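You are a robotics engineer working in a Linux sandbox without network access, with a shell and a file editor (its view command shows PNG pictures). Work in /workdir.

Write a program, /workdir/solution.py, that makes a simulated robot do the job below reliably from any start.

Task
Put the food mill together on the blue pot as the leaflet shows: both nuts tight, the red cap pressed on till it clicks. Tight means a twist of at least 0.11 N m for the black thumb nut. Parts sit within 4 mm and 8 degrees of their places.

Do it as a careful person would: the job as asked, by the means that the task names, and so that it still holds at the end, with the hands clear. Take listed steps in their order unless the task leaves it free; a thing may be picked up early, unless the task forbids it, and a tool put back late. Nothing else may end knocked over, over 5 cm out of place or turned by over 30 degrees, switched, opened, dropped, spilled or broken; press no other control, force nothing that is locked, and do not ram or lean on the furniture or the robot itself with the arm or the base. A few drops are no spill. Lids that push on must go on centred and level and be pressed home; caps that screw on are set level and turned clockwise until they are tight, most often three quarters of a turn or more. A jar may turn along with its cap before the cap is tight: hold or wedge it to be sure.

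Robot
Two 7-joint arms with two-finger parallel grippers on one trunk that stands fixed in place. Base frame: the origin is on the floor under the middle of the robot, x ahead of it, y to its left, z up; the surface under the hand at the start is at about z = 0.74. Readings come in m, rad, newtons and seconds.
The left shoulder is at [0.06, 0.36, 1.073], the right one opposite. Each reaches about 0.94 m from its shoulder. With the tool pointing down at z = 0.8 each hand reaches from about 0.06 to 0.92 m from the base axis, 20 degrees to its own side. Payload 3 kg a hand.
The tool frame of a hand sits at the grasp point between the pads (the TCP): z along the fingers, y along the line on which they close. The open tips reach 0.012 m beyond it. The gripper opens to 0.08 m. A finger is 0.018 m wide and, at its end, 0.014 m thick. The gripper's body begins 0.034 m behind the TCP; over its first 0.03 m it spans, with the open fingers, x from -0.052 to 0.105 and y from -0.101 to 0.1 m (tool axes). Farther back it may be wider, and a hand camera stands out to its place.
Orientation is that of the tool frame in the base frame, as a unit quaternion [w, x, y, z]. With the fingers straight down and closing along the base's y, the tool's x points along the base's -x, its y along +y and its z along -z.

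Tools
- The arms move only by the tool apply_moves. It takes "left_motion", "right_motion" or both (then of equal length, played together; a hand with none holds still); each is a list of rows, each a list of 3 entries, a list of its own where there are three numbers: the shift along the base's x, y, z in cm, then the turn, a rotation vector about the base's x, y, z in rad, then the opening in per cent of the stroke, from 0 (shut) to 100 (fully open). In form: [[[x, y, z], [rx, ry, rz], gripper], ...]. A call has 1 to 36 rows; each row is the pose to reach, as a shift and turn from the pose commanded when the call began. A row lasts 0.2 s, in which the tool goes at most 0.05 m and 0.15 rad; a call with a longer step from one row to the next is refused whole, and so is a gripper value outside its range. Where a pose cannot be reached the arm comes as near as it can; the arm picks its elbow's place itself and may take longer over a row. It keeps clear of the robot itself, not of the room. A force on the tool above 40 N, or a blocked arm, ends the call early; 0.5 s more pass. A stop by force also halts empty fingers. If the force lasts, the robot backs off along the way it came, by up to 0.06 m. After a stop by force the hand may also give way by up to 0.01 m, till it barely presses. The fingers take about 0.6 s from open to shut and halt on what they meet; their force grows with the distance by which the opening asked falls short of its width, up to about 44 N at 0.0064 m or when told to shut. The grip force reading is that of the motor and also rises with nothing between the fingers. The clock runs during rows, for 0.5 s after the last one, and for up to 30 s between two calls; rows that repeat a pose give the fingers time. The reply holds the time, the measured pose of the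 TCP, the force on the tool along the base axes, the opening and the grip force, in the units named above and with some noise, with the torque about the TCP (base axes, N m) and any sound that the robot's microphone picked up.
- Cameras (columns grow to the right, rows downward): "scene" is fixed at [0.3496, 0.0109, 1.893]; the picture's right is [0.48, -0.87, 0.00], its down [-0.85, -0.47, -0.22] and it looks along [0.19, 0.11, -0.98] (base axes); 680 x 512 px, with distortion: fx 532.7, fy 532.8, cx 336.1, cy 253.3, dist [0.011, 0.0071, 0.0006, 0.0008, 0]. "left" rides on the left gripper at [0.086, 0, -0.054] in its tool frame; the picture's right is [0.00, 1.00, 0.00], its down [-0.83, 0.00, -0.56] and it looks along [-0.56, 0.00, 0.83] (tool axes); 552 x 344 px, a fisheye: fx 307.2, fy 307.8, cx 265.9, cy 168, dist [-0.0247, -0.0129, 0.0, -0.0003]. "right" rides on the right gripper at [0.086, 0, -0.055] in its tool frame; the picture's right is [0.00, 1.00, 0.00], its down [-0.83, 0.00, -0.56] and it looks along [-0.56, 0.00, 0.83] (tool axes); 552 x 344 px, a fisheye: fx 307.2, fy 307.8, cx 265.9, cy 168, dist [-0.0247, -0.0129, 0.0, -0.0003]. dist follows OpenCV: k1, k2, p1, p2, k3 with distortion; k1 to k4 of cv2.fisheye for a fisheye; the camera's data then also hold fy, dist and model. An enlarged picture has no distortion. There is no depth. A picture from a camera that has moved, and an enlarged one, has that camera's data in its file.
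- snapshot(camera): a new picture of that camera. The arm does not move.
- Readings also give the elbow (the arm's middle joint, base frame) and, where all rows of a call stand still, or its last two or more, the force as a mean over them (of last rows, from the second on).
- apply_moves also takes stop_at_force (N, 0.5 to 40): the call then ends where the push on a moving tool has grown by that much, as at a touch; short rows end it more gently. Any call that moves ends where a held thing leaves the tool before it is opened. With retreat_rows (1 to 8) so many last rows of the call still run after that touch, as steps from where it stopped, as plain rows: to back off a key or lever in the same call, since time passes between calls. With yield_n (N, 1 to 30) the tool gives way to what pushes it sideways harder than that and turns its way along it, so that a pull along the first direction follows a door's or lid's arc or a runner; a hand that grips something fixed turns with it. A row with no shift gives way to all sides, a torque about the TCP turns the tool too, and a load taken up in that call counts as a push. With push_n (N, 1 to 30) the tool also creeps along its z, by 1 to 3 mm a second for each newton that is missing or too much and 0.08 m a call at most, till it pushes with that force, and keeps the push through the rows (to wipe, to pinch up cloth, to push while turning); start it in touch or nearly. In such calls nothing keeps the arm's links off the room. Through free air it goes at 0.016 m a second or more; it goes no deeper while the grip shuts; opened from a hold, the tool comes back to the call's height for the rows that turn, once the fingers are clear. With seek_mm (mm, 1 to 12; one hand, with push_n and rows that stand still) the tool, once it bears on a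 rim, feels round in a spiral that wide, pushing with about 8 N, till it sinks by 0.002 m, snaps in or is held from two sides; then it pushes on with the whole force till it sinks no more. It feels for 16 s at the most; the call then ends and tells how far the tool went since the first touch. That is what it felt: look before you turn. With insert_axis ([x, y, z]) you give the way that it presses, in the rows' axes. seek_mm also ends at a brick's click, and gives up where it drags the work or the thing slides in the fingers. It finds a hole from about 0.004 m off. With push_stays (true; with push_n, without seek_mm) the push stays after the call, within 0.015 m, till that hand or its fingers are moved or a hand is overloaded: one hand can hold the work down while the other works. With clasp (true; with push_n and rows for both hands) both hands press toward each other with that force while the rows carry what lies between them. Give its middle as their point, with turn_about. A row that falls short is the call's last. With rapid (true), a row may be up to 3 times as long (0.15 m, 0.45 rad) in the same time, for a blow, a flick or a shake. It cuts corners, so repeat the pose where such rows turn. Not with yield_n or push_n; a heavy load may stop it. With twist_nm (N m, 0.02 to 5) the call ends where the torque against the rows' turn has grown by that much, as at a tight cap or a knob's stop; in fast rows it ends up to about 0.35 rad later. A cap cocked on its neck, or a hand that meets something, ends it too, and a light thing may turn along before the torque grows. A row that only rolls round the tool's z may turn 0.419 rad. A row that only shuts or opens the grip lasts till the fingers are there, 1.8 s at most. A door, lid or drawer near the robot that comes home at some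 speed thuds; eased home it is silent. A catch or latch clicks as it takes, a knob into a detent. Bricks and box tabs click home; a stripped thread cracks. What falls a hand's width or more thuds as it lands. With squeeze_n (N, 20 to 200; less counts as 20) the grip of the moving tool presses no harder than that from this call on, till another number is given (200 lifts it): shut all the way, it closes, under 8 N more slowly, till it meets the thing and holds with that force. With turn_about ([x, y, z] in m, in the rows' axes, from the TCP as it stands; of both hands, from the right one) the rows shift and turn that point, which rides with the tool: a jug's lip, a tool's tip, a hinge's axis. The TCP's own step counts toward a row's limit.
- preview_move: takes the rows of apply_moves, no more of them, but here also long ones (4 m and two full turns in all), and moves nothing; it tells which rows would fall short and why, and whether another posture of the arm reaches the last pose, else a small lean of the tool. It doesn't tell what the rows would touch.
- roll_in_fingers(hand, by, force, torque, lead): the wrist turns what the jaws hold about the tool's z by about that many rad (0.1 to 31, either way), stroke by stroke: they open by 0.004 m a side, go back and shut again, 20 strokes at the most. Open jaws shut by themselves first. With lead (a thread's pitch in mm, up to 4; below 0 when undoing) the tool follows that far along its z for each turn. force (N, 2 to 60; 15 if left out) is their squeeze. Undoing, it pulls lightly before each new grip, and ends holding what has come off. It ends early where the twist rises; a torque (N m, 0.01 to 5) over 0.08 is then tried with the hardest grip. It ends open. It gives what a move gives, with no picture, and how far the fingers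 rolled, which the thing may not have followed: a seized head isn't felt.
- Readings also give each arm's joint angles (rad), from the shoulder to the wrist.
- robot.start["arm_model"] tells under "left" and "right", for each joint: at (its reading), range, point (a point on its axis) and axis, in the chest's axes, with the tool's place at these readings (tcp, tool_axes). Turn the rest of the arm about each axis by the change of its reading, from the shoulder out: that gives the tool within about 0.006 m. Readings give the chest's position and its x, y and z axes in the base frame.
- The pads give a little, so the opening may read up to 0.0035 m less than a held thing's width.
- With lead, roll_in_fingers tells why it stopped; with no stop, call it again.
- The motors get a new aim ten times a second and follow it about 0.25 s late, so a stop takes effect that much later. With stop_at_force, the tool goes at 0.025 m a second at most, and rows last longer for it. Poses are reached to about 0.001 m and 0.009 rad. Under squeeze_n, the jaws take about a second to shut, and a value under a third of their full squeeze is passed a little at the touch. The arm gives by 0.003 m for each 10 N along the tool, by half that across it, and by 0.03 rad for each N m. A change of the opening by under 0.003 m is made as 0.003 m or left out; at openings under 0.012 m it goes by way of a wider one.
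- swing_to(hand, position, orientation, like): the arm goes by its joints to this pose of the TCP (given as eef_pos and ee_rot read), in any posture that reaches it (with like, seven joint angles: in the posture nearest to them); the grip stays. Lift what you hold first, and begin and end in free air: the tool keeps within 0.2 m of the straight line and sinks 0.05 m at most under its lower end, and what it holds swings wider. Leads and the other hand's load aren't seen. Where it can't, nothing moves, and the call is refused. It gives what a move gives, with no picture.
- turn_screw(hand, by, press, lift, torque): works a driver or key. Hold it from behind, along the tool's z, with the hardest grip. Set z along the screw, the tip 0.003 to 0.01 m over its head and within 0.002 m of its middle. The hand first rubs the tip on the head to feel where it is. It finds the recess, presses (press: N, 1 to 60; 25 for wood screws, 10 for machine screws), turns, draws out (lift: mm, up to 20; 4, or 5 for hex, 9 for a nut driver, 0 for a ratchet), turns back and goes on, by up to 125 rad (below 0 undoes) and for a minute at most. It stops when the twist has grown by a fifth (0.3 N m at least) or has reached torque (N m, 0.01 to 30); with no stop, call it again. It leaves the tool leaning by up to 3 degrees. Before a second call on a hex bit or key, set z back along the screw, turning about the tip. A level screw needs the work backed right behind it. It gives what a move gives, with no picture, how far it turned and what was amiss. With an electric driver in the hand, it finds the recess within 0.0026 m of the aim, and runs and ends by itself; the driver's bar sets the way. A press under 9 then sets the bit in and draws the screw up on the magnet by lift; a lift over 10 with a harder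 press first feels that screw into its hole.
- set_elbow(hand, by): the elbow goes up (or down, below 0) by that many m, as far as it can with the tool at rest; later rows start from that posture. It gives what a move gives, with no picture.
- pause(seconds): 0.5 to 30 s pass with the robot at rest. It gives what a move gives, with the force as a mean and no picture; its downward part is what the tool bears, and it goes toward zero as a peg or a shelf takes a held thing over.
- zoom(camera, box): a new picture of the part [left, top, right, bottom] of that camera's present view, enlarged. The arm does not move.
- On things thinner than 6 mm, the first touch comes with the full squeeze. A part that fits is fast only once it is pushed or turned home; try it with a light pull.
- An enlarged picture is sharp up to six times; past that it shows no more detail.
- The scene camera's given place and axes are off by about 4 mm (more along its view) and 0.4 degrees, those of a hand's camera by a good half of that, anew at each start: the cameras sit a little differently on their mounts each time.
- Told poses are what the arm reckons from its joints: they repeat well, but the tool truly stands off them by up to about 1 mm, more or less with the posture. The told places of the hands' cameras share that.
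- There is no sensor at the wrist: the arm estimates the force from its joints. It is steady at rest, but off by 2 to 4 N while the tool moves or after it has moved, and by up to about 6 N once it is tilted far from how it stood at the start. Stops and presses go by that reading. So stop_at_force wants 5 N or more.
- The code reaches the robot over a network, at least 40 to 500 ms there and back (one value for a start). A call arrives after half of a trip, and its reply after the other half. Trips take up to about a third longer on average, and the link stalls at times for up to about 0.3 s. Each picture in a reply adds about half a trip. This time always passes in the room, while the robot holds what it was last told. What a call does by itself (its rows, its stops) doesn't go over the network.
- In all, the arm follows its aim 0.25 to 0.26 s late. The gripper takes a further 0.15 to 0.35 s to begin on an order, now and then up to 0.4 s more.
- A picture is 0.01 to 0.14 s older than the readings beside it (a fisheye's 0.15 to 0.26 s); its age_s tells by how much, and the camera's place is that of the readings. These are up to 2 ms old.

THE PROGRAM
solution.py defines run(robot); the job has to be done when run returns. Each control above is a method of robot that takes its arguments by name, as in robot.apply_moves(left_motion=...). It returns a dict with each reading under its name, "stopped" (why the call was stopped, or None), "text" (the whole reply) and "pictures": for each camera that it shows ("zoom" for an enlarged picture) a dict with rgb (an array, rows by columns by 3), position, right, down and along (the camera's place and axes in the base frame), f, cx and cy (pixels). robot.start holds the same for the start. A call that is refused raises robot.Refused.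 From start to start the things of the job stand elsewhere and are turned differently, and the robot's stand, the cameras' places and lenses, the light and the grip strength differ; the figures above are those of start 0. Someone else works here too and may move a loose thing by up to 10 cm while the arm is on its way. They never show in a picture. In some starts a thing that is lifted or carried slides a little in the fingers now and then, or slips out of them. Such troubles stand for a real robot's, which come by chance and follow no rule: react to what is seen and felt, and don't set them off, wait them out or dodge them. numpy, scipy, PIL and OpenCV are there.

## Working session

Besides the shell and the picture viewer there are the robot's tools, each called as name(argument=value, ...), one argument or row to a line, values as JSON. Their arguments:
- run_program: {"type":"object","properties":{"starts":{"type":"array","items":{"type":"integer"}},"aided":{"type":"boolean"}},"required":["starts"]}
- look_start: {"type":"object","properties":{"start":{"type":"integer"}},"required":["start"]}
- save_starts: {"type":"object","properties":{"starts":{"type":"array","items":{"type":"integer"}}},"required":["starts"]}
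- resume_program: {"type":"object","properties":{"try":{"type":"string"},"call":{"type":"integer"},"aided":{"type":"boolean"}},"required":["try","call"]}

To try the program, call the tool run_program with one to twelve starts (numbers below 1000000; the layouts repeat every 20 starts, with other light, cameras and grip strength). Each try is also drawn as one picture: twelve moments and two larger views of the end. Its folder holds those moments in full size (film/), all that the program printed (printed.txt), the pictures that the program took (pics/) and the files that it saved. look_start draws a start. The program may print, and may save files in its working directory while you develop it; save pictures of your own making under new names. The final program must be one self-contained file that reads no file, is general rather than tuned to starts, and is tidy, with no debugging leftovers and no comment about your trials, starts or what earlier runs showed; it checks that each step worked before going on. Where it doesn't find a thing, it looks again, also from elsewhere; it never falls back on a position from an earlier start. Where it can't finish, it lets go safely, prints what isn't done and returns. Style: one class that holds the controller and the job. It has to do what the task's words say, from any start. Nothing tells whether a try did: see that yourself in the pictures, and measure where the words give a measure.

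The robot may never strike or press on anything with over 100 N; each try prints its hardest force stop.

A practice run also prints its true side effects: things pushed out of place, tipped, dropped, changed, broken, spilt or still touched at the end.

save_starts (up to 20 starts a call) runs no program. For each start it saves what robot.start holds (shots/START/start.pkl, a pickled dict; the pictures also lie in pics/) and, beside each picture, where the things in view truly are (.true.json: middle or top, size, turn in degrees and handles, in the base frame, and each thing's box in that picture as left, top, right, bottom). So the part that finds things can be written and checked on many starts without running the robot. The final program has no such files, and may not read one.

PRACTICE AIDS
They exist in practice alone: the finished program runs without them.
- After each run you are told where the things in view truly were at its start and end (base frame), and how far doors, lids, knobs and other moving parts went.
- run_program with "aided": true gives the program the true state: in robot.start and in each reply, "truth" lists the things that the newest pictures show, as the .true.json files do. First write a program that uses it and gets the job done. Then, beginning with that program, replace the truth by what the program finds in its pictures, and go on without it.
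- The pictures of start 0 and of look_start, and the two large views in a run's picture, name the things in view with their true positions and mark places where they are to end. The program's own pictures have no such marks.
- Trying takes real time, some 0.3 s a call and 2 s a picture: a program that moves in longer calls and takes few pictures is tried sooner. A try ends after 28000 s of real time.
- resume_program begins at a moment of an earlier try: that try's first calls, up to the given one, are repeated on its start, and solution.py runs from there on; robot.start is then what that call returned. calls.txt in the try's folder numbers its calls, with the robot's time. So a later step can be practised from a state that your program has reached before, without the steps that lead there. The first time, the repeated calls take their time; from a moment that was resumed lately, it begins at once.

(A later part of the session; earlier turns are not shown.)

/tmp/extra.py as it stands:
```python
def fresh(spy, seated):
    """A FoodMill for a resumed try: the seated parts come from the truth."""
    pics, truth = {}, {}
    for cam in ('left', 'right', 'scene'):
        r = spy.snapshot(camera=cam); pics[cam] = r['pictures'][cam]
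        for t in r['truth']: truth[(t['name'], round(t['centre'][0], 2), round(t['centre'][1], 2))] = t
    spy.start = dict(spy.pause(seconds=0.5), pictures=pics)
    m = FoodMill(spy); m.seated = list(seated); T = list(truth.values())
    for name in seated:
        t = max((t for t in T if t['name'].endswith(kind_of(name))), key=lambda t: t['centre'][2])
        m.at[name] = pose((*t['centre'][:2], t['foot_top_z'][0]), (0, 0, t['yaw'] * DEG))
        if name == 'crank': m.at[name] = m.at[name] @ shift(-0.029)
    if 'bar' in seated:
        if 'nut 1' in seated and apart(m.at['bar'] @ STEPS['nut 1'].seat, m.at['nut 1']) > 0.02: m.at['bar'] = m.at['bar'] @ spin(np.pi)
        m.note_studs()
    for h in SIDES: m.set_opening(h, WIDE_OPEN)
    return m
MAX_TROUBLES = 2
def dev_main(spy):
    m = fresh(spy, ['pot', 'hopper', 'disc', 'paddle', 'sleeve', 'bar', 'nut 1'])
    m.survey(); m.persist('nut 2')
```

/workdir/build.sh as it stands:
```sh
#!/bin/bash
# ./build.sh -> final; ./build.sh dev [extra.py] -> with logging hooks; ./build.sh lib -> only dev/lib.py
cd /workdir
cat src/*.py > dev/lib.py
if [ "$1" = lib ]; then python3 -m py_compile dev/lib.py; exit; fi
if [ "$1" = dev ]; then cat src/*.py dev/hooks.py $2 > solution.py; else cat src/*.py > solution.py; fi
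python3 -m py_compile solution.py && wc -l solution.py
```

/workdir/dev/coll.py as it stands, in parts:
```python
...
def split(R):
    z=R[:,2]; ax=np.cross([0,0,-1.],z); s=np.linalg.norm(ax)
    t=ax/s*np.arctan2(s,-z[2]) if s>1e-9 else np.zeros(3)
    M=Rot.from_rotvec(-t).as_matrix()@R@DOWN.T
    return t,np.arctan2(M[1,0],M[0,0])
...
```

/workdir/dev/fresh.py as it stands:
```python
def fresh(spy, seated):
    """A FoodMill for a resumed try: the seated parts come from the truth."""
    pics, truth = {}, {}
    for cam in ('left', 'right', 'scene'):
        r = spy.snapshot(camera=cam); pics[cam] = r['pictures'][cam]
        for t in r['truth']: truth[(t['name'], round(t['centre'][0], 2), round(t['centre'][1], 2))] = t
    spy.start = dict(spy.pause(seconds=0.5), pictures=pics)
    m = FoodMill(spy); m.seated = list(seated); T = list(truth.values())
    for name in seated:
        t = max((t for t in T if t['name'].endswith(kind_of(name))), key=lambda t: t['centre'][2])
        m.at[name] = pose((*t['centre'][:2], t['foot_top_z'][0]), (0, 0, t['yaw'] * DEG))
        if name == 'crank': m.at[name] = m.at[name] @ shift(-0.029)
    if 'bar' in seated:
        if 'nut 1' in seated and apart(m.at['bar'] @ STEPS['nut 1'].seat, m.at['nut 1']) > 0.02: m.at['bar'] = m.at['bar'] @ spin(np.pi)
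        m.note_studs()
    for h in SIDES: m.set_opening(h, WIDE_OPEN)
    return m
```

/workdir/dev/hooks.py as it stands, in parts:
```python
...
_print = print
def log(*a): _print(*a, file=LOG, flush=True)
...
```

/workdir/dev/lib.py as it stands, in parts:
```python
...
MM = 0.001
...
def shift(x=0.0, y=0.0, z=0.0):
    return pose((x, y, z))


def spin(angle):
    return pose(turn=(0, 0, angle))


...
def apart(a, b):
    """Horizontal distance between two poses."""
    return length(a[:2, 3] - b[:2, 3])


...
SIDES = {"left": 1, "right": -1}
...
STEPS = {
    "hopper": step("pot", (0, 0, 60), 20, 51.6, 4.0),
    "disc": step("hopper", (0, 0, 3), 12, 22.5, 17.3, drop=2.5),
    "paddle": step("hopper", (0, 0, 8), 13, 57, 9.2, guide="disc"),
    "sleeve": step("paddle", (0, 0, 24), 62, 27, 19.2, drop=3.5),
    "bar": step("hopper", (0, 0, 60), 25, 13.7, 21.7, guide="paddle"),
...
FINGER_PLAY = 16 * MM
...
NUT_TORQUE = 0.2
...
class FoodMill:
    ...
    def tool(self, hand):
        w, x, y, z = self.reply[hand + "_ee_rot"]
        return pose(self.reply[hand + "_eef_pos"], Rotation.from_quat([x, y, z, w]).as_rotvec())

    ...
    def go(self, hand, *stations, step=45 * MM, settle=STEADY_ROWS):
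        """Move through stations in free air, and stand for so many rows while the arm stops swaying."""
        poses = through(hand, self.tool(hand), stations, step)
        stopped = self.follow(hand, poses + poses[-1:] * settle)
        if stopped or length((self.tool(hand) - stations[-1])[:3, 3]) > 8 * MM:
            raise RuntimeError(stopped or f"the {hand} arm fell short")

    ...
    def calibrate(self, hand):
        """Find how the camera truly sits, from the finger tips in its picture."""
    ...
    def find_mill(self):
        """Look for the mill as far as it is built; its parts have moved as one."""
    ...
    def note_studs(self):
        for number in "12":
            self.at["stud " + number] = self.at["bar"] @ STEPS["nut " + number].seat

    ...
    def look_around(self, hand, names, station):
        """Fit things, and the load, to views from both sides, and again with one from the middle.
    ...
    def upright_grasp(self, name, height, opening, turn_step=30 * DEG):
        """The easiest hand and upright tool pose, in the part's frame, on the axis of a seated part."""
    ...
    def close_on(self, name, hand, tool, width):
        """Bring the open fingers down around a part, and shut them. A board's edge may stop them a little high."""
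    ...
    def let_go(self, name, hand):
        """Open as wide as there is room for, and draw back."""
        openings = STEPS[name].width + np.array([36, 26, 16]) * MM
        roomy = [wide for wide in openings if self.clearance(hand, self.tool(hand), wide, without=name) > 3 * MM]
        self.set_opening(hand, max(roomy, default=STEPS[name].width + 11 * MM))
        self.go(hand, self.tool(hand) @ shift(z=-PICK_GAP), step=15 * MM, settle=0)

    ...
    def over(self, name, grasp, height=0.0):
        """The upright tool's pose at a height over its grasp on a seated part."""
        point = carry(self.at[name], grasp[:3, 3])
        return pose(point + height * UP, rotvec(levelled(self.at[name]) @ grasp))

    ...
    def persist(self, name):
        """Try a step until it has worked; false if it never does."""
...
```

resume_program(
  try="055_start234",
  call=361,
  aided=true,
)

```text
start 234: the program ran to its end; ended at 1063 s after 12 calls; force stops 0; side effects: none; picture: runs/056_start234/film.png
truly, at the start (base frame, m): blue enamel pot middle [0.584, 0.187, 0.78], turned 166.0 degrees; mill hopper middle [0.575, 0.472, 0.788], turned 33.0 degrees; sieve disc middle [0.673, -0.085, 0.757], turned -120.0 degrees; mill paddle middle [0.354, -0.172, 0.787], turned 30.0 degrees; spacer sleeve middle [0.811, -0.04, 0.754], turned -35.0 degrees; cross bar middle [0.381, 0.493, 0.751], turned -76.0 degrees; mill crank middle [0.484, -0.091, 0.771], turned -70.0 degrees; black thumb nut middle [0.452, 0.3, 0.748], turned 119.0 degrees; black thumb nut middle [0.358, 0.132, 0.748], turned 24.0 degrees; red spindle cap middle [0.456, -0.191, 0.757], turned 93.0 degrees; hopper board middle [0.536, 0.507, 0.744], turned -89.0 degrees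; food mill leaflet middle [0.91, 0.264, 0.873], turned -105.0 degrees; paddle board middle [0.53, -0.075, 0.752], turned -90.0 degrees
truly, at the end (base frame, m): blue enamel pot middle [0.584, 0.188, 0.78], turned 171.0 degrees; mill hopper middle [0.584, 0.188, 0.841], turned 26.0 degrees; sieve disc middle [0.584, 0.188, 0.812], turned -125.0 degrees; mill paddle middle [0.584, 0.188, 0.85], turned 28.0 degrees; spacer sleeve middle [0.584, 0.187, 0.845], turned 1.0 degrees; cross bar middle [0.585, 0.187, 0.864], turned -154.0 degrees; mill crank middle [0.484, -0.091, 0.771], turned -70.0 degrees; black thumb nut middle [0.672, 0.232, 0.876], turned 47.0 degrees; black thumb nut middle [0.496, 0.144, 0.876], turned -16.0 degrees; red spindle cap middle [0.456, -0.191, 0.757], turned 93.0 degrees; paddle board middle [0.53, -0.075, 0.752], turned -90.0 degrees; hopper board middle [0.536, 0.507, 0.744], turned -89.0 degrees; food mill leaflet middle [0.91, 0.264, 0.873], turned -105.0 degrees
end t=1062.4 calls=12 cpu=1 real=151
```

```bash
cd /workdir && ./build.sh && cmp solution.py old/solution_055.py; cut -c1-500 runs/056_start234/log.txt | grep -v -E "^(left|right|chest)"
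```

```text
1612 solution.py
    #1 t=966.6 l [ 360.4  629.8 1060.1] w 0.0799 F [-0.6, 1.3, 0.2] M [-0.32, 0.02, 0.05] {'seconds': 0.5} 
    blue enamel pot ([0.58, 0.188, 0.78], 169.0, 0)
    mill hopper ([0.58, 0.188, 0.841], 42.0, 0)
    cross bar ([0.581, 0.187, 0.864], -138.0, 0)
    black thumb nut ([0.652, 0.254, 0.876], 63.0, 0)
    black thumb nut ([0.508, 0.122, 0.876], -155.0, 0)
    #5 t=1034.0 r [502.6 134.2 884.6] w 0.037 F [-0.5, 1.0, -1.5] M [-0.23, -0.09, 0.1] {'hand': 'right', 'by': 20, 'force': 15, 'torque': 0.2, 'lead': 1} fingers rolled: 6.021 | strokes: 8 | stopped: the twist at the wrist rose to the torque asked for | STOP the twist at the wrist rose to the torque asked for
the twist at the wrist rose to the torque asked for
ripper_width: 0.0799
fingers rolled: 6.021
strokes: 8
stopped: the twist at the wrist rose to the torque asked for
    blue enamel pot ([0.584, 0.187, 0.78], 171.0, 0)
    mill hopper ([0.584, 0.188, 0.841], 33.0, 0)
    cross bar ([0.585, 0.187, 0.864], -147.0, 0)
    black thumb nut ([0.666, 0.242, 0.876], 54.0, 0)
    black thumb nut ([0.502, 0.134, 0.876], -8.0, 0)
    #9 t=1062.4 r [493.7 137.9 883.9] w 0.0359 F [0.1, 1.4, -1.5] M [-0.12, 0.03, 0.03] {'hand': 'right', 'by': 20, 'force': 15, 'torque': 0.2, 'lead': 1} fingers rolled: 3.299 | strokes: 4 | stopped: the twist at the wrist rose to the torque asked for | STOP the twist at the wrist rose to the torque asked for
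the twist at the wrist rose to the torque asked for
gripper_width: 0.0799
fingers rolled: 3.299
strokes: 4
stopped: the twist at the wrist rose to the torque asked for
    blue enamel pot ([0.584, 0.188, 0.78], 171.0, 0)
    mill hopper ([0.584, 0.188, 0.841], 26.0, 0)
    cross bar ([0.585, 0.187, 0.864], -154.0, 0)
    black thumb nut ([0.672, 0.232, 0.876], 47.0, 0)
    black thumb nut ([0.496, 0.144, 0.876], -16.0, 0)
!! end t=1062.4 calls=12 cpu=1 real=151
```

```bash
cd /workdir && cat > /tmp/x.py <<'EOF'
def tell(spy):
    T = {}
    for cam in ('scene', 'right'):
        for t in spy.snapshot(camera=cam)['truth']:
            if 'centre' in t and t['name'].split()[-1] in ('hopper', 'nut'): T[t['name'], round(t['centre'][0], 2)] = (t['centre'], t['yaw'])
    return [(k[0].split()[-1], v[1]) for k, v in T.items()]
def dev_main(spy):
    r = spy.pause(seconds=0.5)
    hand = min(SIDES, key=lambda h: r[h + '_eef_pos'][2]); twists = 0
    for k in range(6):
        r = spy.roll_in_fingers(hand=hand, by=20, force=15, torque=NUT_TORQUE, lead=1); log(r['stopped'], tell(spy))
        twists += 'torque asked' in (r['stopped'] or '')
        if twists == 2: break
    r = spy.pause(seconds=1); log('open M', r[hand + '_ft_torque'])
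    spy.apply_moves(**{hand + '_motion': [[[0, 0, 0], [0, 0, 0], 0]]}, squeeze_n=200)
    r = spy.pause(seconds=1); log('shut M', r[hand + '_ft_torque'], tell(spy))
    for k in range(16):
        r = spy.apply_moves(**{hand + '_motion': [[[0, 0, 0], [0, 0, 0.02], 0]] * 4})
        log('undo', k, 'M', r[hand + '_ft_torque'], 'F', r[hand + '_ft_force'], tell(spy))
EOF
./build.sh dev /tmp/x.py
```

```text
1715 solution.py
```

resume_program(
  try="055_start234",
  call=361,
  aided=true,
)

```text
start 234: the program ran to its end; ended at 1064 s after 72 calls; force stops 0; side effects: fm nut1 is still touched; picture: runs/057_start234/film.png
truly, at the start (base frame, m): blue enamel pot middle [0.584, 0.187, 0.78], turned 166.0 degrees; mill hopper middle [0.575, 0.472, 0.788], turned 33.0 degrees; sieve disc middle [0.673, -0.085, 0.757], turned -120.0 degrees; mill paddle middle [0.354, -0.172, 0.787], turned 30.0 degrees; spacer sleeve middle [0.811, -0.04, 0.754], turned -35.0 degrees; cross bar middle [0.381, 0.493, 0.751], turned -76.0 degrees; mill crank middle [0.484, -0.091, 0.771], turned -70.0 degrees; black thumb nut middle [0.452, 0.3, 0.748], turned 119.0 degrees; black thumb nut middle [0.358, 0.132, 0.748], turned 24.0 degrees; red spindle cap middle [0.456, -0.191, 0.757], turned 93.0 degrees; hopper board middle [0.536, 0.507, 0.744], turned -89.0 degrees; food mill leaflet middle [0.91, 0.264, 0.873], turned -105.0 degrees; paddle board middle [0.53, -0.075, 0.752], turned -90.0 degrees
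truly, at the end (base frame, m): blue enamel pot middle [0.567, 0.191, 0.78], turned 170.0 degrees; mill hopper middle [0.566, 0.19, 0.841], turned 35.0 degrees; sieve disc middle [0.565, 0.19, 0.812], turned -115.0 degrees; mill paddle middle [0.566, 0.19, 0.85], turned 38.0 degrees; spacer sleeve middle [0.565, 0.19, 0.845], turned 10.0 degrees; cross bar middle [0.567, 0.19, 0.864], turned -145.0 degrees; mill crank middle [0.484, -0.091, 0.771], turned -70.0 degrees; black thumb nut middle [0.646, 0.247, 0.876], turned 56.0 degrees; black thumb nut middle [0.486, 0.134, 0.876], turned -4.0 degrees; red spindle cap middle [0.456, -0.191, 0.757], turned 93.0 degrees; paddle board middle [0.53, -0.075, 0.752], turned -90.0 degrees; hopper board middle [0.536, 0.507, 0.744], turned -89.0 degrees; food mill leaflet middle [0.91, 0.264, 0.873], turned -105.0 degrees
end t=1063.6 calls=72 cpu=1 real=177
```

```bash
cd /workdir && ./build.sh && cmp solution.py old/solution_055.py; cut -c1-260 runs/057_start234/log.txt | grep -v -E "^(left|right|chest)"
```

```text
1612 solution.py
    #1 t=966.6 l [ 360.4  629.8 1060.1] w 0.0799 F [-0.6, 1.3, 0.2] M [-0.32, 0.02, 0.05] {'seconds': 0.5} 
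    #2 t=1018.2 r [506.7 129.8 880.6] w 0.0 F [0.5, 1.0, 0.4] M [-0.04, -0.06, 0.05] {'hand': 'right', 'by': 20, 'force': 15, 'torque': 0.2, 'lead': 1} fingers rolled: 5.864 | strokes: 5 | stopped: the grip shut on nothing | STOP the grip shut on nothing
the grip shut on nothing [('hopper', 35.0), ('nut', 56.0), ('nut', -4.0)]
    #5 t=1020.7 r [506.7 129.7 880.6] w 0.0 F [0.5, 1.0, 0.3] M [-0.02, -0.05, 0.07] {'hand': 'right', 'by': 20, 'force': 15, 'torque': 0.2, 'lead': 1} fingers rolled: 0.0 | strokes: 0 | stopped: the jaws are shut, and hold nothing | STOP the jaws are shut, an
the jaws are shut, and hold nothing [('hopper', 35.0), ('nut', 56.0), ('nut', -4.0)]
    #8 t=1023.2 r [506.8 129.7 880.7] w 0.0 F [0.5, 1.0, 0.3] M [-0.02, -0.06, 0.04] {'hand': 'right', 'by': 20, 'force': 15, 'torque': 0.2, 'lead': 1} fingers rolled: 0.0 | strokes: 0 | stopped: the jaws are shut, and hold nothing | STOP the jaws are shut, an
the jaws are shut, and hold nothing [('hopper', 35.0), ('nut', 56.0), ('nut', -4.0)]
    #11 t=1025.7 r [506.7 129.8 880.6] w 0.0 F [0.5, 1.0, 0.4] M [-0.04, -0.06, 0.03] {'hand': 'right', 'by': 20, 'force': 15, 'torque': 0.2, 'lead': 1} fingers rolled: 0.0 | strokes: 0 | stopped: the jaws are shut, and hold nothing | STOP the jaws are shut, a
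the jaws are shut, and hold nothing [('hopper', 35.0), ('nut', 56.0), ('nut', -4.0)]
    #14 t=1028.2 r [506.7 129.8 880.6] w 0.0 F [0.4, 1.0, 0.3] M [-0.03, -0.05, 0.05] {'hand': 'right', 'by': 20, 'force': 15, 'torque': 0.2, 'lead': 1} fingers rolled: 0.0 | strokes: 0 | stopped: the jaws are shut, and hold nothing | STOP the jaws are shut, a
the jaws are shut, and hold nothing [('hopper', 35.0), ('nut', 56.0), ('nut', -4.0)]
    #17 t=1030.7 r [506.7 129.8 880.6] w 0.0 F [0.4, 1.0, 0.4] M [-0.03, -0.07, 0.06] {'hand': 'right', 'by': 20, 'force': 15, 'torque': 0.2, 'lead': 1} fingers rolled: 0.0 | strokes: 0 | stopped: the jaws are shut, and hold nothing | STOP the jaws are shut, a
the jaws are shut, and hold nothing [('hopper', 35.0), ('nut', 56.0), ('nut', -4.0)]
    #20 t=1032.7 r [506.7 129.8 880.6] w 0.0 F [0.4, 1.0, 0.4] M [-0.02, -0.07, 0.05] {'seconds': 1} 
open M [-0.02, -0.07, 0.05]
    #21 t=1033.5 r [506.8 129.7 880.6] w 0.0 F [0.4, 1.0, 0.3] M [-0.02, -0.07, 0.06] {'squeeze_n': 200} 
    #22 t=1035.1 r [506.7 129.7 880.6] w 0.0 F [0.4, 1.0, 0.3] M [-0.01, -0.06, 0.06] {'seconds': 1} 
shut M [-0.01, -0.06, 0.06] [('hopper', 35.0), ('nut', 56.0), ('nut', -4.0)]
undo 0 M [-0.1, -0.15, 0.07] F [-0.4, 2.1, -0.2] [('hopper', 35.0), ('nut', 56.0), ('nut', -4.0)]
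undo 1 M [0.0, -0.03, 0.05] F [0.0, 1.1, -0.3] [('hopper', 35.0), ('nut', 56.0), ('nut', -4.0)]
undo 2 M [0.2, -0.09, 0.07] F [-0.6, -0.8, 0.3] [('hopper', 35.0), ('nut', 56.0), ('nut', -4.0)]
undo 3 M [0.16, -0.11, 0.04] F [-0.1, -1.0, -1.4] [('hopper', 35.0), ('nut', 56.0), ('nut', -4.0)]
undo 4 M [0.07, -0.12, 0.01] F [-0.4, -0.4, -1.7] [('hopper', 35.0), ('nut', 56.0), ('nut', -4.0)]
undo 5 M [-0.02, -0.2, 0.03] F [-0.8, 0.2, -1.4] [('hopper', 35.0), ('nut', 56.0), ('nut', -4.0)]
undo 6 M [-0.02, -0.14, 0.07] F [-0.5, 0.5, -0.9] [('hopper', 35.0), ('nut', 56.0), ('nut', -4.0)]
undo 7 M [-0.11, -0.18, 0.03] F [-1.2, 1.3, -0.8] [('hopper', 35.0), ('nut', 56.0), ('nut', -4.0)]
undo 8 M [-0.01, -0.34, 0.04] F [-2.2, 0.1, -2.0] [('hopper', 35.0), ('nut', 56.0), ('nut', -4.0)]
undo 9 M [-0.18, -0.25, 0.04] F [-1.8, 1.9, -1.7] [('hopper', 35.0), ('nut', 56.0), ('nut', -4.0)]
undo 10 M [-0.08, -0.11, 0.03] F [-0.5, 1.0, -0.7] [('hopper', 35.0), ('nut', 56.0), ('nut', -4.0)]
undo 11 M [-0.14, -0.13, 0.04] F [-0.7, 1.3, 0.2] [('hopper', 35.0), ('nut', 56.0), ('nut', -4.0)]
undo 12 M [-0.02, -0.13, 0.04] F [-0.4, 0.2, -0.6] [('hopper', 35.0), ('nut', 56.0), ('nut', -4.0)]
undo 13 M [-0.15, -0.24, 0.03] F [-1.4, 1.4, 0.2] [('hopper', 35.0), ('nut', 56.0), ('nut', -4.0)]
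undo 14 M [-0.1, -0.18, 0.05] F [0.7, 2.7, -0.3] [('hopper', 35.0), ('nut', 56.0), ('nut', -4.0)]
undo 15 M [-0.13, -0.24, 0.12] F [-1.0, 1.6, 0.9] [('hopper', 35.0), ('nut', 56.0), ('nut', -4.0)]
!! end t=1063.6 calls=72 cpu=1 real=177
```

```bash
cd /workdir && cat dev/fresh.py - > /tmp/x.py <<'EOF'
def tell(spy):
    T = {}
    for cam in ('scene', 'right', 'left'):
        for t in spy.snapshot(camera=cam)['truth']:
            if 'centre' in t and t['name'].split()[-1] in ('pot', 'hopper', 'nut'): T[t['name'], round(t['centre'][0], 2)] = (t['centre'], t['yaw'])
    return [(k[0].split()[-1], v[0][:2], v[1]) for k, v in sorted(T.items())]
def dev_main(spy):
    m = fresh(spy, ['pot', 'hopper', 'bar'])
    low = min(SIDES, key=lambda h: m.tool(h)[2, 3])
    if apart(m.at['stud 1'], m.tool(low)) < 0.05: m.at['bar'] = m.at['bar'] @ spin(np.pi); m.note_studs()
    for n in '12': m.at['nut ' + n] = m.at['stud ' + n]; m.seated.append('nut ' + n)
    m.go(low, shift(z=0.05) @ m.tool(low))
    for h in SIDES:
        if h == low: m.go(h, shift(z=0.05) @ m.tool(h))
        m.calibrate(h)
    log(m.persist('nut 2'), tell(spy))
    for name in ('nut 2', 'nut 1'):
        m.find_mill(); spec = STEPS[name]
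        hand, grasp = m.upright_grasp(name, spec.grip, spec.width + FINGER_PLAY); m.openings[hand] = 0.06
        m.look_around(hand, [name], lambda side: m.over(name, grasp, 28 * MM))
        m.close_on(name, hand, m.over(name, grasp), spec.width)
        r = spy.pause(seconds=1); log(name, 'shut M', r[hand + '_ft_torque'], tell(spy))
        for k in range(12):
            r = m.reply = spy.apply_moves(**{hand + '_motion': [[[0, 0, 0], [0, 0, 0.02], 0]] * 4})
            log('undo', k, 'M', r[hand + '_ft_torque'], 'F', r[hand + '_ft_force'], tell(spy) if k % 3 == 2 else '')
        m.let_go(name, hand)
EOF
./build.sh dev /tmp/x.py
```

```text
1739 solution.py
```

resume_program(
  try="055_start234",
  call=361,
  aided=true,
)

```text
start 234: the program ran to its end; ended at 1215 s after 141 calls; force stops 0; side effects: none; picture: runs/058_start234/film.png
truly, at the start (base frame, m): blue enamel pot middle [0.584, 0.187, 0.78], turned 166.0 degrees; mill hopper middle [0.575, 0.472, 0.788], turned 33.0 degrees; sieve disc middle [0.673, -0.085, 0.757], turned -120.0 degrees; mill paddle middle [0.354, -0.172, 0.787], turned 30.0 degrees; spacer sleeve middle [0.811, -0.04, 0.754], turned -35.0 degrees; cross bar middle [0.381, 0.493, 0.751], turned -76.0 degrees; mill crank middle [0.484, -0.091, 0.771], turned -70.0 degrees; black thumb nut middle [0.452, 0.3, 0.748], turned 119.0 degrees; black thumb nut middle [0.358, 0.132, 0.748], turned 24.0 degrees; red spindle cap middle [0.456, -0.191, 0.757], turned 93.0 degrees; hopper board middle [0.536, 0.507, 0.744], turned -89.0 degrees; food mill leaflet middle [0.91, 0.264, 0.873], turned -105.0 degrees; paddle board middle [0.53, -0.075, 0.752], turned -90.0 degrees
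truly, at the end (base frame, m): blue enamel pot middle [0.58, 0.189, 0.78], turned 170.0 degrees; mill hopper middle [0.581, 0.189, 0.841], turned 38.0 degrees; sieve disc middle [0.581, 0.188, 0.812], turned -113.0 degrees; mill paddle middle [0.582, 0.188, 0.85], turned 40.0 degrees; spacer sleeve middle [0.581, 0.188, 0.845], turned 14.0 degrees; cross bar middle [0.581, 0.189, 0.864], turned -142.0 degrees; mill crank middle [0.484, -0.091, 0.771], turned -70.0 degrees; black thumb nut middle [0.658, 0.25, 0.876], turned 61.0 degrees; black thumb nut middle [0.504, 0.129, 0.876], turned -6.0 degrees; red spindle cap middle [0.456, -0.191, 0.757], turned 93.0 degrees; food mill leaflet middle [0.91, 0.264, 0.873], turned -105.0 degrees; hopper board middle [0.536, 0.507, 0.744], turned -89.0 degrees; paddle board middle [0.53, -0.075, 0.752], turned -90.0 degrees
nut 2: the right arm fell short
end t=1215.1 calls=141 cpu=10 real=369
```

```bash
cd /workdir && ./build.sh && cmp solution.py old/solution_055.py; cut -c1-290 runs/058_start234/log.txt | grep -v -E "^(left|right|chest)|  fit"
```

```text
1612 solution.py
    #4 t=967.2 l [ 360.4  629.8 1060.1] w 0.0799 F [-0.7, 1.5, 0.0] M [-0.34, 0.05, 0.09] {'seconds': 0.5} 
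install #12 t=974.9 cpu=1 nut 2 J [[-1.084, -0.454, 0.332], [-1.311, -1.056, 1.719]]
    #13 t=977.4 r [491.3  38.  992.8] w 0.0801 F [-0.2, -0.8, -1.5] M [0.09, -0.13, -0.03]  right hand out of reach, approached as far as the arm can: row 5 (row 5: joint 7 at its end (1 is at the shoulder); short by 0.018 m and 0.105 rad)
    #14 t=978.2 r [491.2  38.2 992.5] w 0.0801 F [0.1, -0.4, -0.8] M [0.06, -0.09, -0.01]  right hand out of reach, approached as far as the arm can: row 1 (row 1: joint 7 at its end (1 is at the shoulder); short by 0.021 m and 0.122 rad)
    #16 t=983.9 r [ 360.  -630.1 1060.1] w 0.0801 F [0.0, 0.7, -1.4] M [-0.2, -0.13, 0.11] {'hand': 'right', 'position': [0.36, -0.63, 1.06], 'orientation': [0.0, 0.0, 1.0, 0.0], 'like': [-0.73, -0.5, 0.0, 2.5, 0.0, 1.15, -0.73]} 
!! nut 2: the right arm fell short
recover #16 t=983.9 cpu=1
find_mill #16 t=983.9 cpu=1
install #20 t=990.3 cpu=2 nut 2 J [[-0.742, 0.237, 1.161], [-0.838, -0.429, 0.099]]
tighten #25 t=1002.6 cpu=3 nut 2
    #35 t=1023.8 r [507.3 122.  883.4] w 0.0389 F [-0.6, 2.8, 0.6] M [-0.44, -0.06, 0.12] {'stop_at_force': 8} 
    #37 t=1071.4 r [507.  123.4 882.1] w 0.0367 F [0.6, 1.8, -1.3] M [-0.13, 0.1, 0.05] {'hand': 'right', 'by': 20, 'force': 15, 'torque': 0.2, 'lead': 1} fingers rolled: 4.433 | strokes: 7 | stopped: the twist at the wrist rose to the torque asked for | STOP the twist at the wrist rose to
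    #38 t=1098.6 r [502.1 127.2 882.1] w 0.0361 F [1.0, 0.9, -0.9] M [-0.05, -0.03, -0.07] {'hand': 'right', 'by': 20, 'force': 15, 'torque': 0.2, 'lead': 1} fingers rolled: 2.688 | strokes: 4 | stopped: the twist at the wrist rose to the torque asked for | STOP the twist at the wrist rose
find_mill #40 t=1101.4 cpu=4
True [('nut', [0.502, 0.132], -10.0), ('nut', [0.661, 0.246], 56.0), ('pot', [0.58, 0.19], 170.0), ('hopper', [0.581, 0.189], 36.0)]
find_mill #53 t=1116.1 cpu=6
    #65 t=1135.8 r [502.4 131.7 883.7] w 0.0387 F [-1.2, 0.0, -0.3] M [0.03, -0.11, 0.15] {'stop_at_force': 8} 
    #67 t=1138.7 r [502.2 131.7 883.7] w 0.0233 F [-0.8, 1.9, 0.0] M [-0.11, -0.14, 0.21] {'seconds': 1} 
nut 2 shut M [-0.11, -0.14, 0.21] [('nut', [0.502, 0.132], -10.0), ('nut', [0.661, 0.247], 56.0), ('pot', [0.58, 0.19], 170.0), ('hopper', [0.581, 0.189], 36.0)]
undo 0 M [-0.22, -0.3, 0.12] F [-1.3, 0.5, -1.1] 
undo 1 M [-0.16, -0.06, 0.0] F [-0.3, 0.0, 0.9] 
undo 2 M [-0.16, -0.13, -0.01] F [-1.1, 0.6, 0.3] [('nut', [0.502, 0.131], -8.0), ('nut', [0.659, 0.249], 57.0), ('pot', [0.58, 0.19], 170.0), ('hopper', [0.58, 0.19], 37.0)]
undo 3 M [-0.18, -0.31, -0.07] F [-1.7, -0.6, -0.3] 
undo 4 M [-0.09, -0.29, 0.12] F [-1.2, 1.4, -0.2] 
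undo 5 M [-0.05, -0.27, -0.02] F [-2.1, -0.6, -0.9] [('nut', [0.502, 0.131], -7.0), ('nut', [0.658, 0.25], 58.0), ('pot', [0.58, 0.19], 170.0), ('hopper', [0.58, 0.191], 37.0)]
undo 6 M [0.01, -0.29, 0.06] F [-2.2, 1.0, -0.6] 
undo 7 M [0.05, -0.28, 0.01] F [-2.3, -1.0, -0.8] 
undo 8 M [0.04, -0.24, 0.05] F [-1.9, -0.6, -0.7] [('nut', [0.502, 0.131], -7.0), ('nut', [0.658, 0.25], 58.0), ('pot', [0.58, 0.19], 170.0), ('hopper', [0.58, 0.19], 37.0)]
undo 9 M [-0.23, -0.41, 0.13] F [-2.2, 0.2, 0.1] 
undo 10 M [-0.05, -0.21, 0.03] F [-1.6, -0.4, -0.6] 
undo 11 M [-0.14, -0.28, 0.11] F [-2.5, 0.8, 0.4] [('nut', [0.502, 0.131], -6.0), ('nut', [0.658, 0.25], 58.0), ('pot', [0.58, 0.19], 170.0), ('hopper', [0.58, 0.19], 37.0)]
find_mill #96 t=1161.1 cpu=8
    #110 t=1189.9 l [657.9 250.5 883.6] w 0.0387 F [-0.8, 1.3, 1.0] M [-0.24, -0.02, 0.22] {'stop_at_force': 8} 
    #112 t=1192.7 l [658.  250.5 883.7] w 0.0233 F [-0.5, 1.0, 0.9] M [-0.18, -0.02, 0.18] {'seconds': 1} 
nut 1 shut M [-0.18, -0.02, 0.18] [('nut', [0.502, 0.131], -6.0), ('nut', [0.658, 0.25], 58.0), ('pot', [0.58, 0.19], 170.0), ('hopper', [0.58, 0.19], 37.0)]
undo 0 M [-0.22, 0.0, 0.17] F [-1.3, 1.7, 1.4] 
undo 1 M [0.0, 0.12, 0.03] F [-0.2, 0.6, 0.9] 
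undo 2 M [0.0, 0.14, 0.08] F [-1.0, 1.6, 1.1] [('nut', [0.504, 0.128], -5.0), ('nut', [0.658, 0.25], 60.0), ('pot', [0.58, 0.19], 170.0), ('hopper', [0.581, 0.189], 38.0)]
undo 3 M [-0.21, 0.02, 0.13] F [0.2, 1.1, 0.4] 
undo 4 M [-0.25, 0.24, 0.15] F [-0.7, 2.3, 0.7] 
undo 5 M [-0.29, 0.13, -0.11] F [-0.9, 3.6, 0.3] [('nut', [0.504, 0.128], -5.0), ('nut', [0.657, 0.25], 60.0), ('pot', [0.58, 0.19], 170.0), ('hopper', [0.581, 0.189], 39.0)]
undo 6 M [-0.12, 0.1, 0.02] F [-0.1, 1.0, 0.5] 
undo 7 M [-0.24, 0.15, 0.1] F [0.4, 0.8, 0.7] 
undo 8 M [-0.29, 0.12, 0.1] F [-0.2, 0.7, 0.8] [('nut', [0.504, 0.128], -5.0), ('nut', [0.657, 0.25], 61.0), ('pot', [0.58, 0.19], 170.0), ('hopper', [0.581, 0.189], 39.0)]
undo 9 M [-0.24, 0.12, 0.07] F [0.3, 0.0, 0.8] 
undo 10 M [-0.3, 0.12, 0.05] F [0.5, 1.0, 0.6] 
undo 11 M [-0.4, 0.07, 0.01] F [-0.2, 2.3, 0.4] [('nut', [0.504, 0.128], -6.0), ('nut', [0.658, 0.25], 61.0), ('pot', [0.58, 0.189], 170.0), ('hopper', [0.581, 0.189], 38.0)]
!! end t=1215.1 calls=141 cpu=10 real=369
```

```bash
cd /workdir && grep -n -E "pause|roll" runs/058_start234/calls.txt | tail -8; cat > /tmp/x.py <<'EOF'
def tell(spy):
    T = {}
    for cam in ('scene', 'right'):
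        for t in spy.snapshot(camera=cam)['truth']:
            if 'centre' in t and t['name'].split()[-1] in ('hopper', 'nut'): T[t['name'], round(t['centre'][0], 2)] = (t['centre'], t['yaw'])
    return [(k[0].split()[-1], v[0][:2], v[1]) for k, v in sorted(T.items())]
def dev_main(spy):
    r = spy.pause(seconds=0.5); hand = 'right'; log(tell(spy), r['right_gripper_width'])
    for squeeze in (20, 30, 200):
        spy.apply_moves(right_motion=[[[0, 0, 0], [0, 0, 0], 45]] * 2)
        spy.apply_moves(right_motion=[[[0, 0, 0], [0, 0, -0.1 * k], 45] for k in (1, 2, 3, 4)])
        r = spy.apply_moves(right_motion=[[[0, 0, 0], [0, 0, 0], 0]] * 8, squeeze_n=squeeze)
        log('shut', squeeze, r['right_finger_force'], r['right_gripper_width'], r['right_joint angles'][6], r['right_ft_torque'], tell(spy))
        r = spy.apply_moves(right_motion=[[[0, 0, 0], [0, 0, 0.02 * k], 0] for k in range(1, 21)] + [[[0, 0, 0], [0, 0, 0.4], 0]] * 3)
        log('turned', squeeze, r['right_finger_force'], r['right_gripper_width'], r['right_joint angles'][6], r['right_ft_torque'], tell(spy))
EOF
./build.sh dev /tmp/x.py
```

```text
304:304 738.0 s roll_in_fingers
360:360 903.9 s roll_in_fingers
361:361 965.5 s roll_in_fingers
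365:365 967.2 s pause
398:398 1071.4 s roll_in_fingers
399:399 1098.6 s roll_in_fingers
428:428 1138.7 s pause
473:473 1192.7 s pause
1711 solution.py
```

resume_program(
  try="058_start234",
  call=426,
  aided=true,
)

```text
start 234: the program ran to its end; ended at 1172 s after 27 calls; force stops 0; side effects: fm nut1 is still touched; picture: runs/059_start234/film.png
truly, at the start (base frame, m): blue enamel pot middle [0.584, 0.187, 0.78], turned 166.0 degrees; mill hopper middle [0.575, 0.472, 0.788], turned 33.0 degrees; sieve disc middle [0.673, -0.085, 0.757], turned -120.0 degrees; mill paddle middle [0.354, -0.172, 0.787], turned 30.0 degrees; spacer sleeve middle [0.811, -0.04, 0.754], turned -35.0 degrees; cross bar middle [0.381, 0.493, 0.751], turned -76.0 degrees; mill crank middle [0.484, -0.091, 0.771], turned -70.0 degrees; black thumb nut middle [0.452, 0.3, 0.748], turned 119.0 degrees; black thumb nut middle [0.358, 0.132, 0.748], turned 24.0 degrees; red spindle cap middle [0.456, -0.191, 0.757], turned 93.0 degrees; hopper board middle [0.536, 0.507, 0.744], turned -89.0 degrees; food mill leaflet middle [0.91, 0.264, 0.873], turned -105.0 degrees; paddle board middle [0.53, -0.075, 0.752], turned -90.0 degrees
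truly, at the end (base frame, m): blue enamel pot middle [0.58, 0.19, 0.78], turned 170.0 degrees; mill hopper middle [0.58, 0.19, 0.841], turned 37.0 degrees; sieve disc middle [0.58, 0.19, 0.812], turned -114.0 degrees; mill paddle middle [0.58, 0.19, 0.85], turned 39.0 degrees; spacer sleeve middle [0.58, 0.189, 0.845], turned 13.0 degrees; cross bar middle [0.58, 0.19, 0.864], turned -143.0 degrees; mill crank middle [0.484, -0.091, 0.771], turned -70.0 degrees; black thumb nut middle [0.657, 0.25, 0.876], turned 58.0 degrees; black thumb nut middle [0.502, 0.131, 0.876], turned 26.0 degrees; red spindle cap middle [0.456, -0.191, 0.757], turned 93.0 degrees; paddle board middle [0.53, -0.075, 0.752], turned -90.0 degrees; hopper board middle [0.536, 0.507, 0.744], turned -89.0 degrees; food mill leaflet middle [0.91, 0.264, 0.873], turned -105.0 degrees
end t=1171.2 calls=27 cpu=1 real=101
```

```bash
cd /workdir && ./build.sh && cmp solution.py old/solution_055.py; cut -c1-290 runs/059_start234/log.txt | grep -v -E "^(left|right|chest)|  fit"
```

```text
1612 solution.py
    #1 t=1137.0 l [ 361.4  629.3 1059.4] w 0.0799 F [0.2, 0.8, 1.2] M [-0.12, -0.05, 0.17] {'seconds': 0.5} 
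[('nut', [0.502, 0.132], -10.0), ('nut', [0.661, 0.246], 56.0), ('hopper', [0.581, 0.189], 36.0)] 0.0387
    #6 t=1142.8 r [502.2 131.9 883.6] w 0.0233 F [-0.4, -0.3, -1.3] M [0.07, -0.08, 0.02] {'squeeze_n': 20} 
shut 20 18.0 0.0233 0.387 [0.07, -0.08, 0.02] [('nut', [0.502, 0.132], -10.0), ('nut', [0.661, 0.247], 56.0), ('hopper', [0.581, 0.189], 36.0)]
turned 20 18.4 0.0235 0.019 [-0.16, -0.24, 0.0] [('nut', [0.502, 0.131], -7.0), ('nut', [0.658, 0.25], 58.0), ('hopper', [0.58, 0.19], 37.0)]
    #14 t=1154.2 r [501.8 131.6 883.4] w 0.0231 F [-0.9, 1.4, 0.0] M [0.01, -0.14, 0.16] {'squeeze_n': 30} 
shut 30 31.4 0.0231 0.389 [0.01, -0.14, 0.16] [('nut', [0.501, 0.132], -8.0), ('nut', [0.658, 0.249], 57.0), ('hopper', [0.58, 0.191], 37.0)]
turned 30 30.6 0.0229 0.021 [-0.02, -0.37, 0.12] [('nut', [0.502, 0.131], 4.0), ('nut', [0.657, 0.25], 58.0), ('hopper', [0.58, 0.19], 37.0)]
    #22 t=1165.6 r [501.5 131.7 883.3] w 0.0231 F [0.2, 0.9, 0.7] M [-0.22, -0.1, 0.2] {'squeeze_n': 200} 
shut 200 31.1 0.0231 0.387 [-0.22, -0.1, 0.2] [('nut', [0.501, 0.132], 3.0), ('nut', [0.658, 0.249], 57.0), ('hopper', [0.579, 0.19], 37.0)]
turned 200 31.2 0.0231 0.023 [-0.13, -0.03, 0.08] [('nut', [0.502, 0.131], 26.0), ('nut', [0.657, 0.25], 58.0), ('hopper', [0.58, 0.19], 37.0)]
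!! end t=1171.2 calls=27 cpu=1 real=101
```

```bash
cd /workdir && for f in $(grep -l "^tighten" runs/0[3-5]*/log.txt); do r=$(dirname $f | cut -d/ -f2); echo "$r $(grep -E "^tighten|fingers rolled" $f | sed -E 's/^tighten.*/|/; s/.*fingers rolled: ([0-9.-]+) \| strokes: ([0-9]+)(.*)/\1\/\2\3/; s/ \| stopped: the twist at the wrist rose.*/T/; s/ \| stopped: (.{25}).*/(\1)/; s/\.([0-9])[0-9]+/.\1/' | tr '\n' ' ')"; done | cut -c1-170
cat > /tmp/x.py <<'EOF'
def dev_main(spy):
    r = spy.apply_moves(left_motion=[[[0, 0, 0], [0, 0, 0], 0]] * 10, right_motion=[[[0, 0, 0], [0, 0, 0], 0]] * 10)
    _print(r['left_finger_force'], r['right_finger_force'], r['left_gripper_width'])
EOF
./build.sh dev /tmp/x.py
```

```text
030_start60 | 18.6/7 15.7/6 3.6/4T 0.0/2T | 18.8/7 15.7/6 3.2/4T 0.0/2T 
030_start61 | 18.6/7 15.7/6 3.6/4T 1.1/3T | 18.8/7 15.7/6 3.6/4T 0.0/2T 
030_start62 | 18.6/7 15.7/6 3.8/4T 0.0/2T | 18.6/7 15.7/6 3.6/4T 0.0/2T 
030_start63 | 18.8/7 15.7/6 3.2/4T 0.0/2T | 18.8/7 15.7/6 3.6/4T 0.0/2T 
030_start65 | 18.6/7 15.7/6 3.6/4T 0.0/2T | 18.8/7 15.7/6 3.6/4T 0.0/2T 
030_start66 | 19.0/7 15.7/6 2.3/3T 0.0/2T | 18.1/7 16.4/6 3.4/4T 0.0/2T 
030_start67 | 19.0/7 15.7/6 3.2/4T 0.0/2T | 19.0/7 15.7/6 3.2/4T 0.0/2T 
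030_start70 | 18.8/7 15.7/6 3.2/4T 0.0/2T | 18.8/7 15.7/6 3.6/4T 0.0/2T 
030_start72 | 18.3/7 15.7/6 4.4/4T 0.0/2T | 18.6/7 15.7/6 3.6/4T 0.0/2T 
030_start74 | 19.0/7 15.7/6 3.2/4T 0.0/2T | 18.6/7 15.7/6 3.6/4T 0.0/2T 
030_start77 | 18.6/7 15.7/6 3.2/5T 0.0/2T | 18.8/7 15.7/6 3.2/4T 0.0/2T 
033_start80 | 18.8/7 15.7/6 3.2/4T 0.0/2T | 18.8/7 15.7/6 3.6/5T 0.0/2T 
033_start82 | 18.5/7 15.7/6 3.7/4T 0.0/2T | 18.6/7 15.7/6 3.4/4T 0.0/2T 
033_start84 | 18.6/7 15.7/6 3.6/4T 0.0/2T | 18.6/7 15.7/6 3.6/4T 1.1/3T 
033_start87 | 18.8/7 15.7/6 3.2/4T 0.0/2T | 19.0/7 15.7/6 3.3/5T 0.0/2T 
033_start88 | 18.8/7 15.7/6 3.2/4T 0.0/2T | 18.5/7 15.5/6 4.0/4T 0.0/2T | 0.2/2T 0.0/2T 
033_start89 | 18.8/7 15.7/6 3.2/4T 0.0/2T | 18.3/7 15.7/6 3.8/4T 0.0/2T 
033_start90 | 18.8/7 15.7/6 3.2/4T 0.0/2T | 18.8/7 15.7/6 3.6/4T 0.0/2T 
033_start96 | 17.9/7 15.7/6 4.5/4T 0.0/2T | 18.6/7 15.7/6 3.6/4T 0.0/2T 
034_start100 | 18.6/7 15.7/6 3.6/4T 2.9/5T | 18.8/7 15.7/6 2.4/3T 0.3/2T 
034_start103 | 18.8/7 15.7/6 3.2/4T 0.0/2T | 18.8/7 15.7/6 3.2/4T 0.0/2T 
034_start104 | 18.8/7 15.7/6 3.2/4T 0.0/2T | 18.8/7 15.7/6 3.2/4T 0.0/2T 
034_start105 | 18.6/7 15.7/6 3.6/4T 0.0/2T | 18.8/7 15.7/6 3.6/5T 2.0/4T 
034_start108 | 18.8/7 15.7/6 3.2/4T 0.0/2T | 18.6/7 15.5/6 3.6/4T 0.0/2T 
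034_start109 | 18.8/7 15.7/6 3.2/4T 0.0/2T | 18.8/7 15.7/6 3.6/4T 0.0/2T 
034_start111 | 18.6/7 15.5/6 3.6/4T 0.0/2T | 18.6/7 15.7/6 3.6/4T 0.0/2T 
034_start113 | 18.8/7 15.7/6 3.6/4T 0.0/2T | 18.5/7 15.7/6 3.6/4T 0.0/2T 
034_start115 | 18.6/7 15.7/6 3.6/4T 0.0/2T | 18.8/7 15.7/6 3.6/4T 0.0/2T 
034_start116 | 19.0/7 15.7/6 3.2/4T 0.0/2T | 18.5/7 15.7/6 3.6/4T 0.0/2T 
034_start118 | 18.5/7 15.7/6 3.8/4T 0.0/2T | 18.8/7 15.7/6 3.2/4T 0.0/2T 
034_start119 | 18.5/7 15.7/6 3.6/4T 0.0/2T | 18.8/7 15.7/6 3.2/4T 0.0/2T 
035_start81 | 18.6/7 15.7/6 3.6/4T 0.0/2T | 18.6/7 15.7/6 3.6/4T 0.5/2T 
035_start86 | 19.0/7 15.7/6 3.2/4T 0.0/2T | 18.1/7 16.4/6 3.8/4T 0.0/2T 
035_start93 | 18.8/7 15.7/6 3.6/4T 0.0/2T | 18.8/7 15.7/6 3.6/4T 0.0/2T 
035_start94 | 18.8/7 15.7/6 3.2/4T 0.0/2T | 18.8/7 15.7/6 3.2/4T 0.0/2T 
035_start96 | 18.8/7 15.7/6 3.2/4T 0.0/2T | 18.5/7 15.7/6 3.7/4T 0.0/2T 
043_start164 | 19.0/7 15.5/6 3.6/4T 0.0/2T | 18.6/7 15.7/6 3.6/4T 0.0/2T 
043_start171 | 18.6/7 15.5/6 3.6/4T 0.0/2T | 18.5/7 15.7/6 3.6/4T 0.0/2T 
043_start175 | 18.6/7 15.7/6 3.6/4T 0.0/2T | 18.8/7 15.7/6 3.2/4T 0.0/2T 
043_start176 | 18.8/7 15.7/6 3.2/4T 0.0/2T | 18.5/7 15.7/6 3.7/4T 0.0/2T 
043_start179 | 18.5/7 15.7/6 3.6/4T 0.0/2T | 18.8/7 15.7/6 3.4/4T 0.0/2T 
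043_start189 | 18.6/7 15.7/6 3.6/4T 2.5/5(the grip shut on nothing ) | 0.0/2T 0.0/2T | 18.6/7 15.7/6 3.6/4T 0.0/2T 
043_start192 | 19.0/7 15.5/6 3.2/4T 0.0/2T | 18.6/7 15.7/6 3.6/5T 0.0/2T 
058_start234 | 4.4/7T 2.6/4T 
1699 solution.py
```

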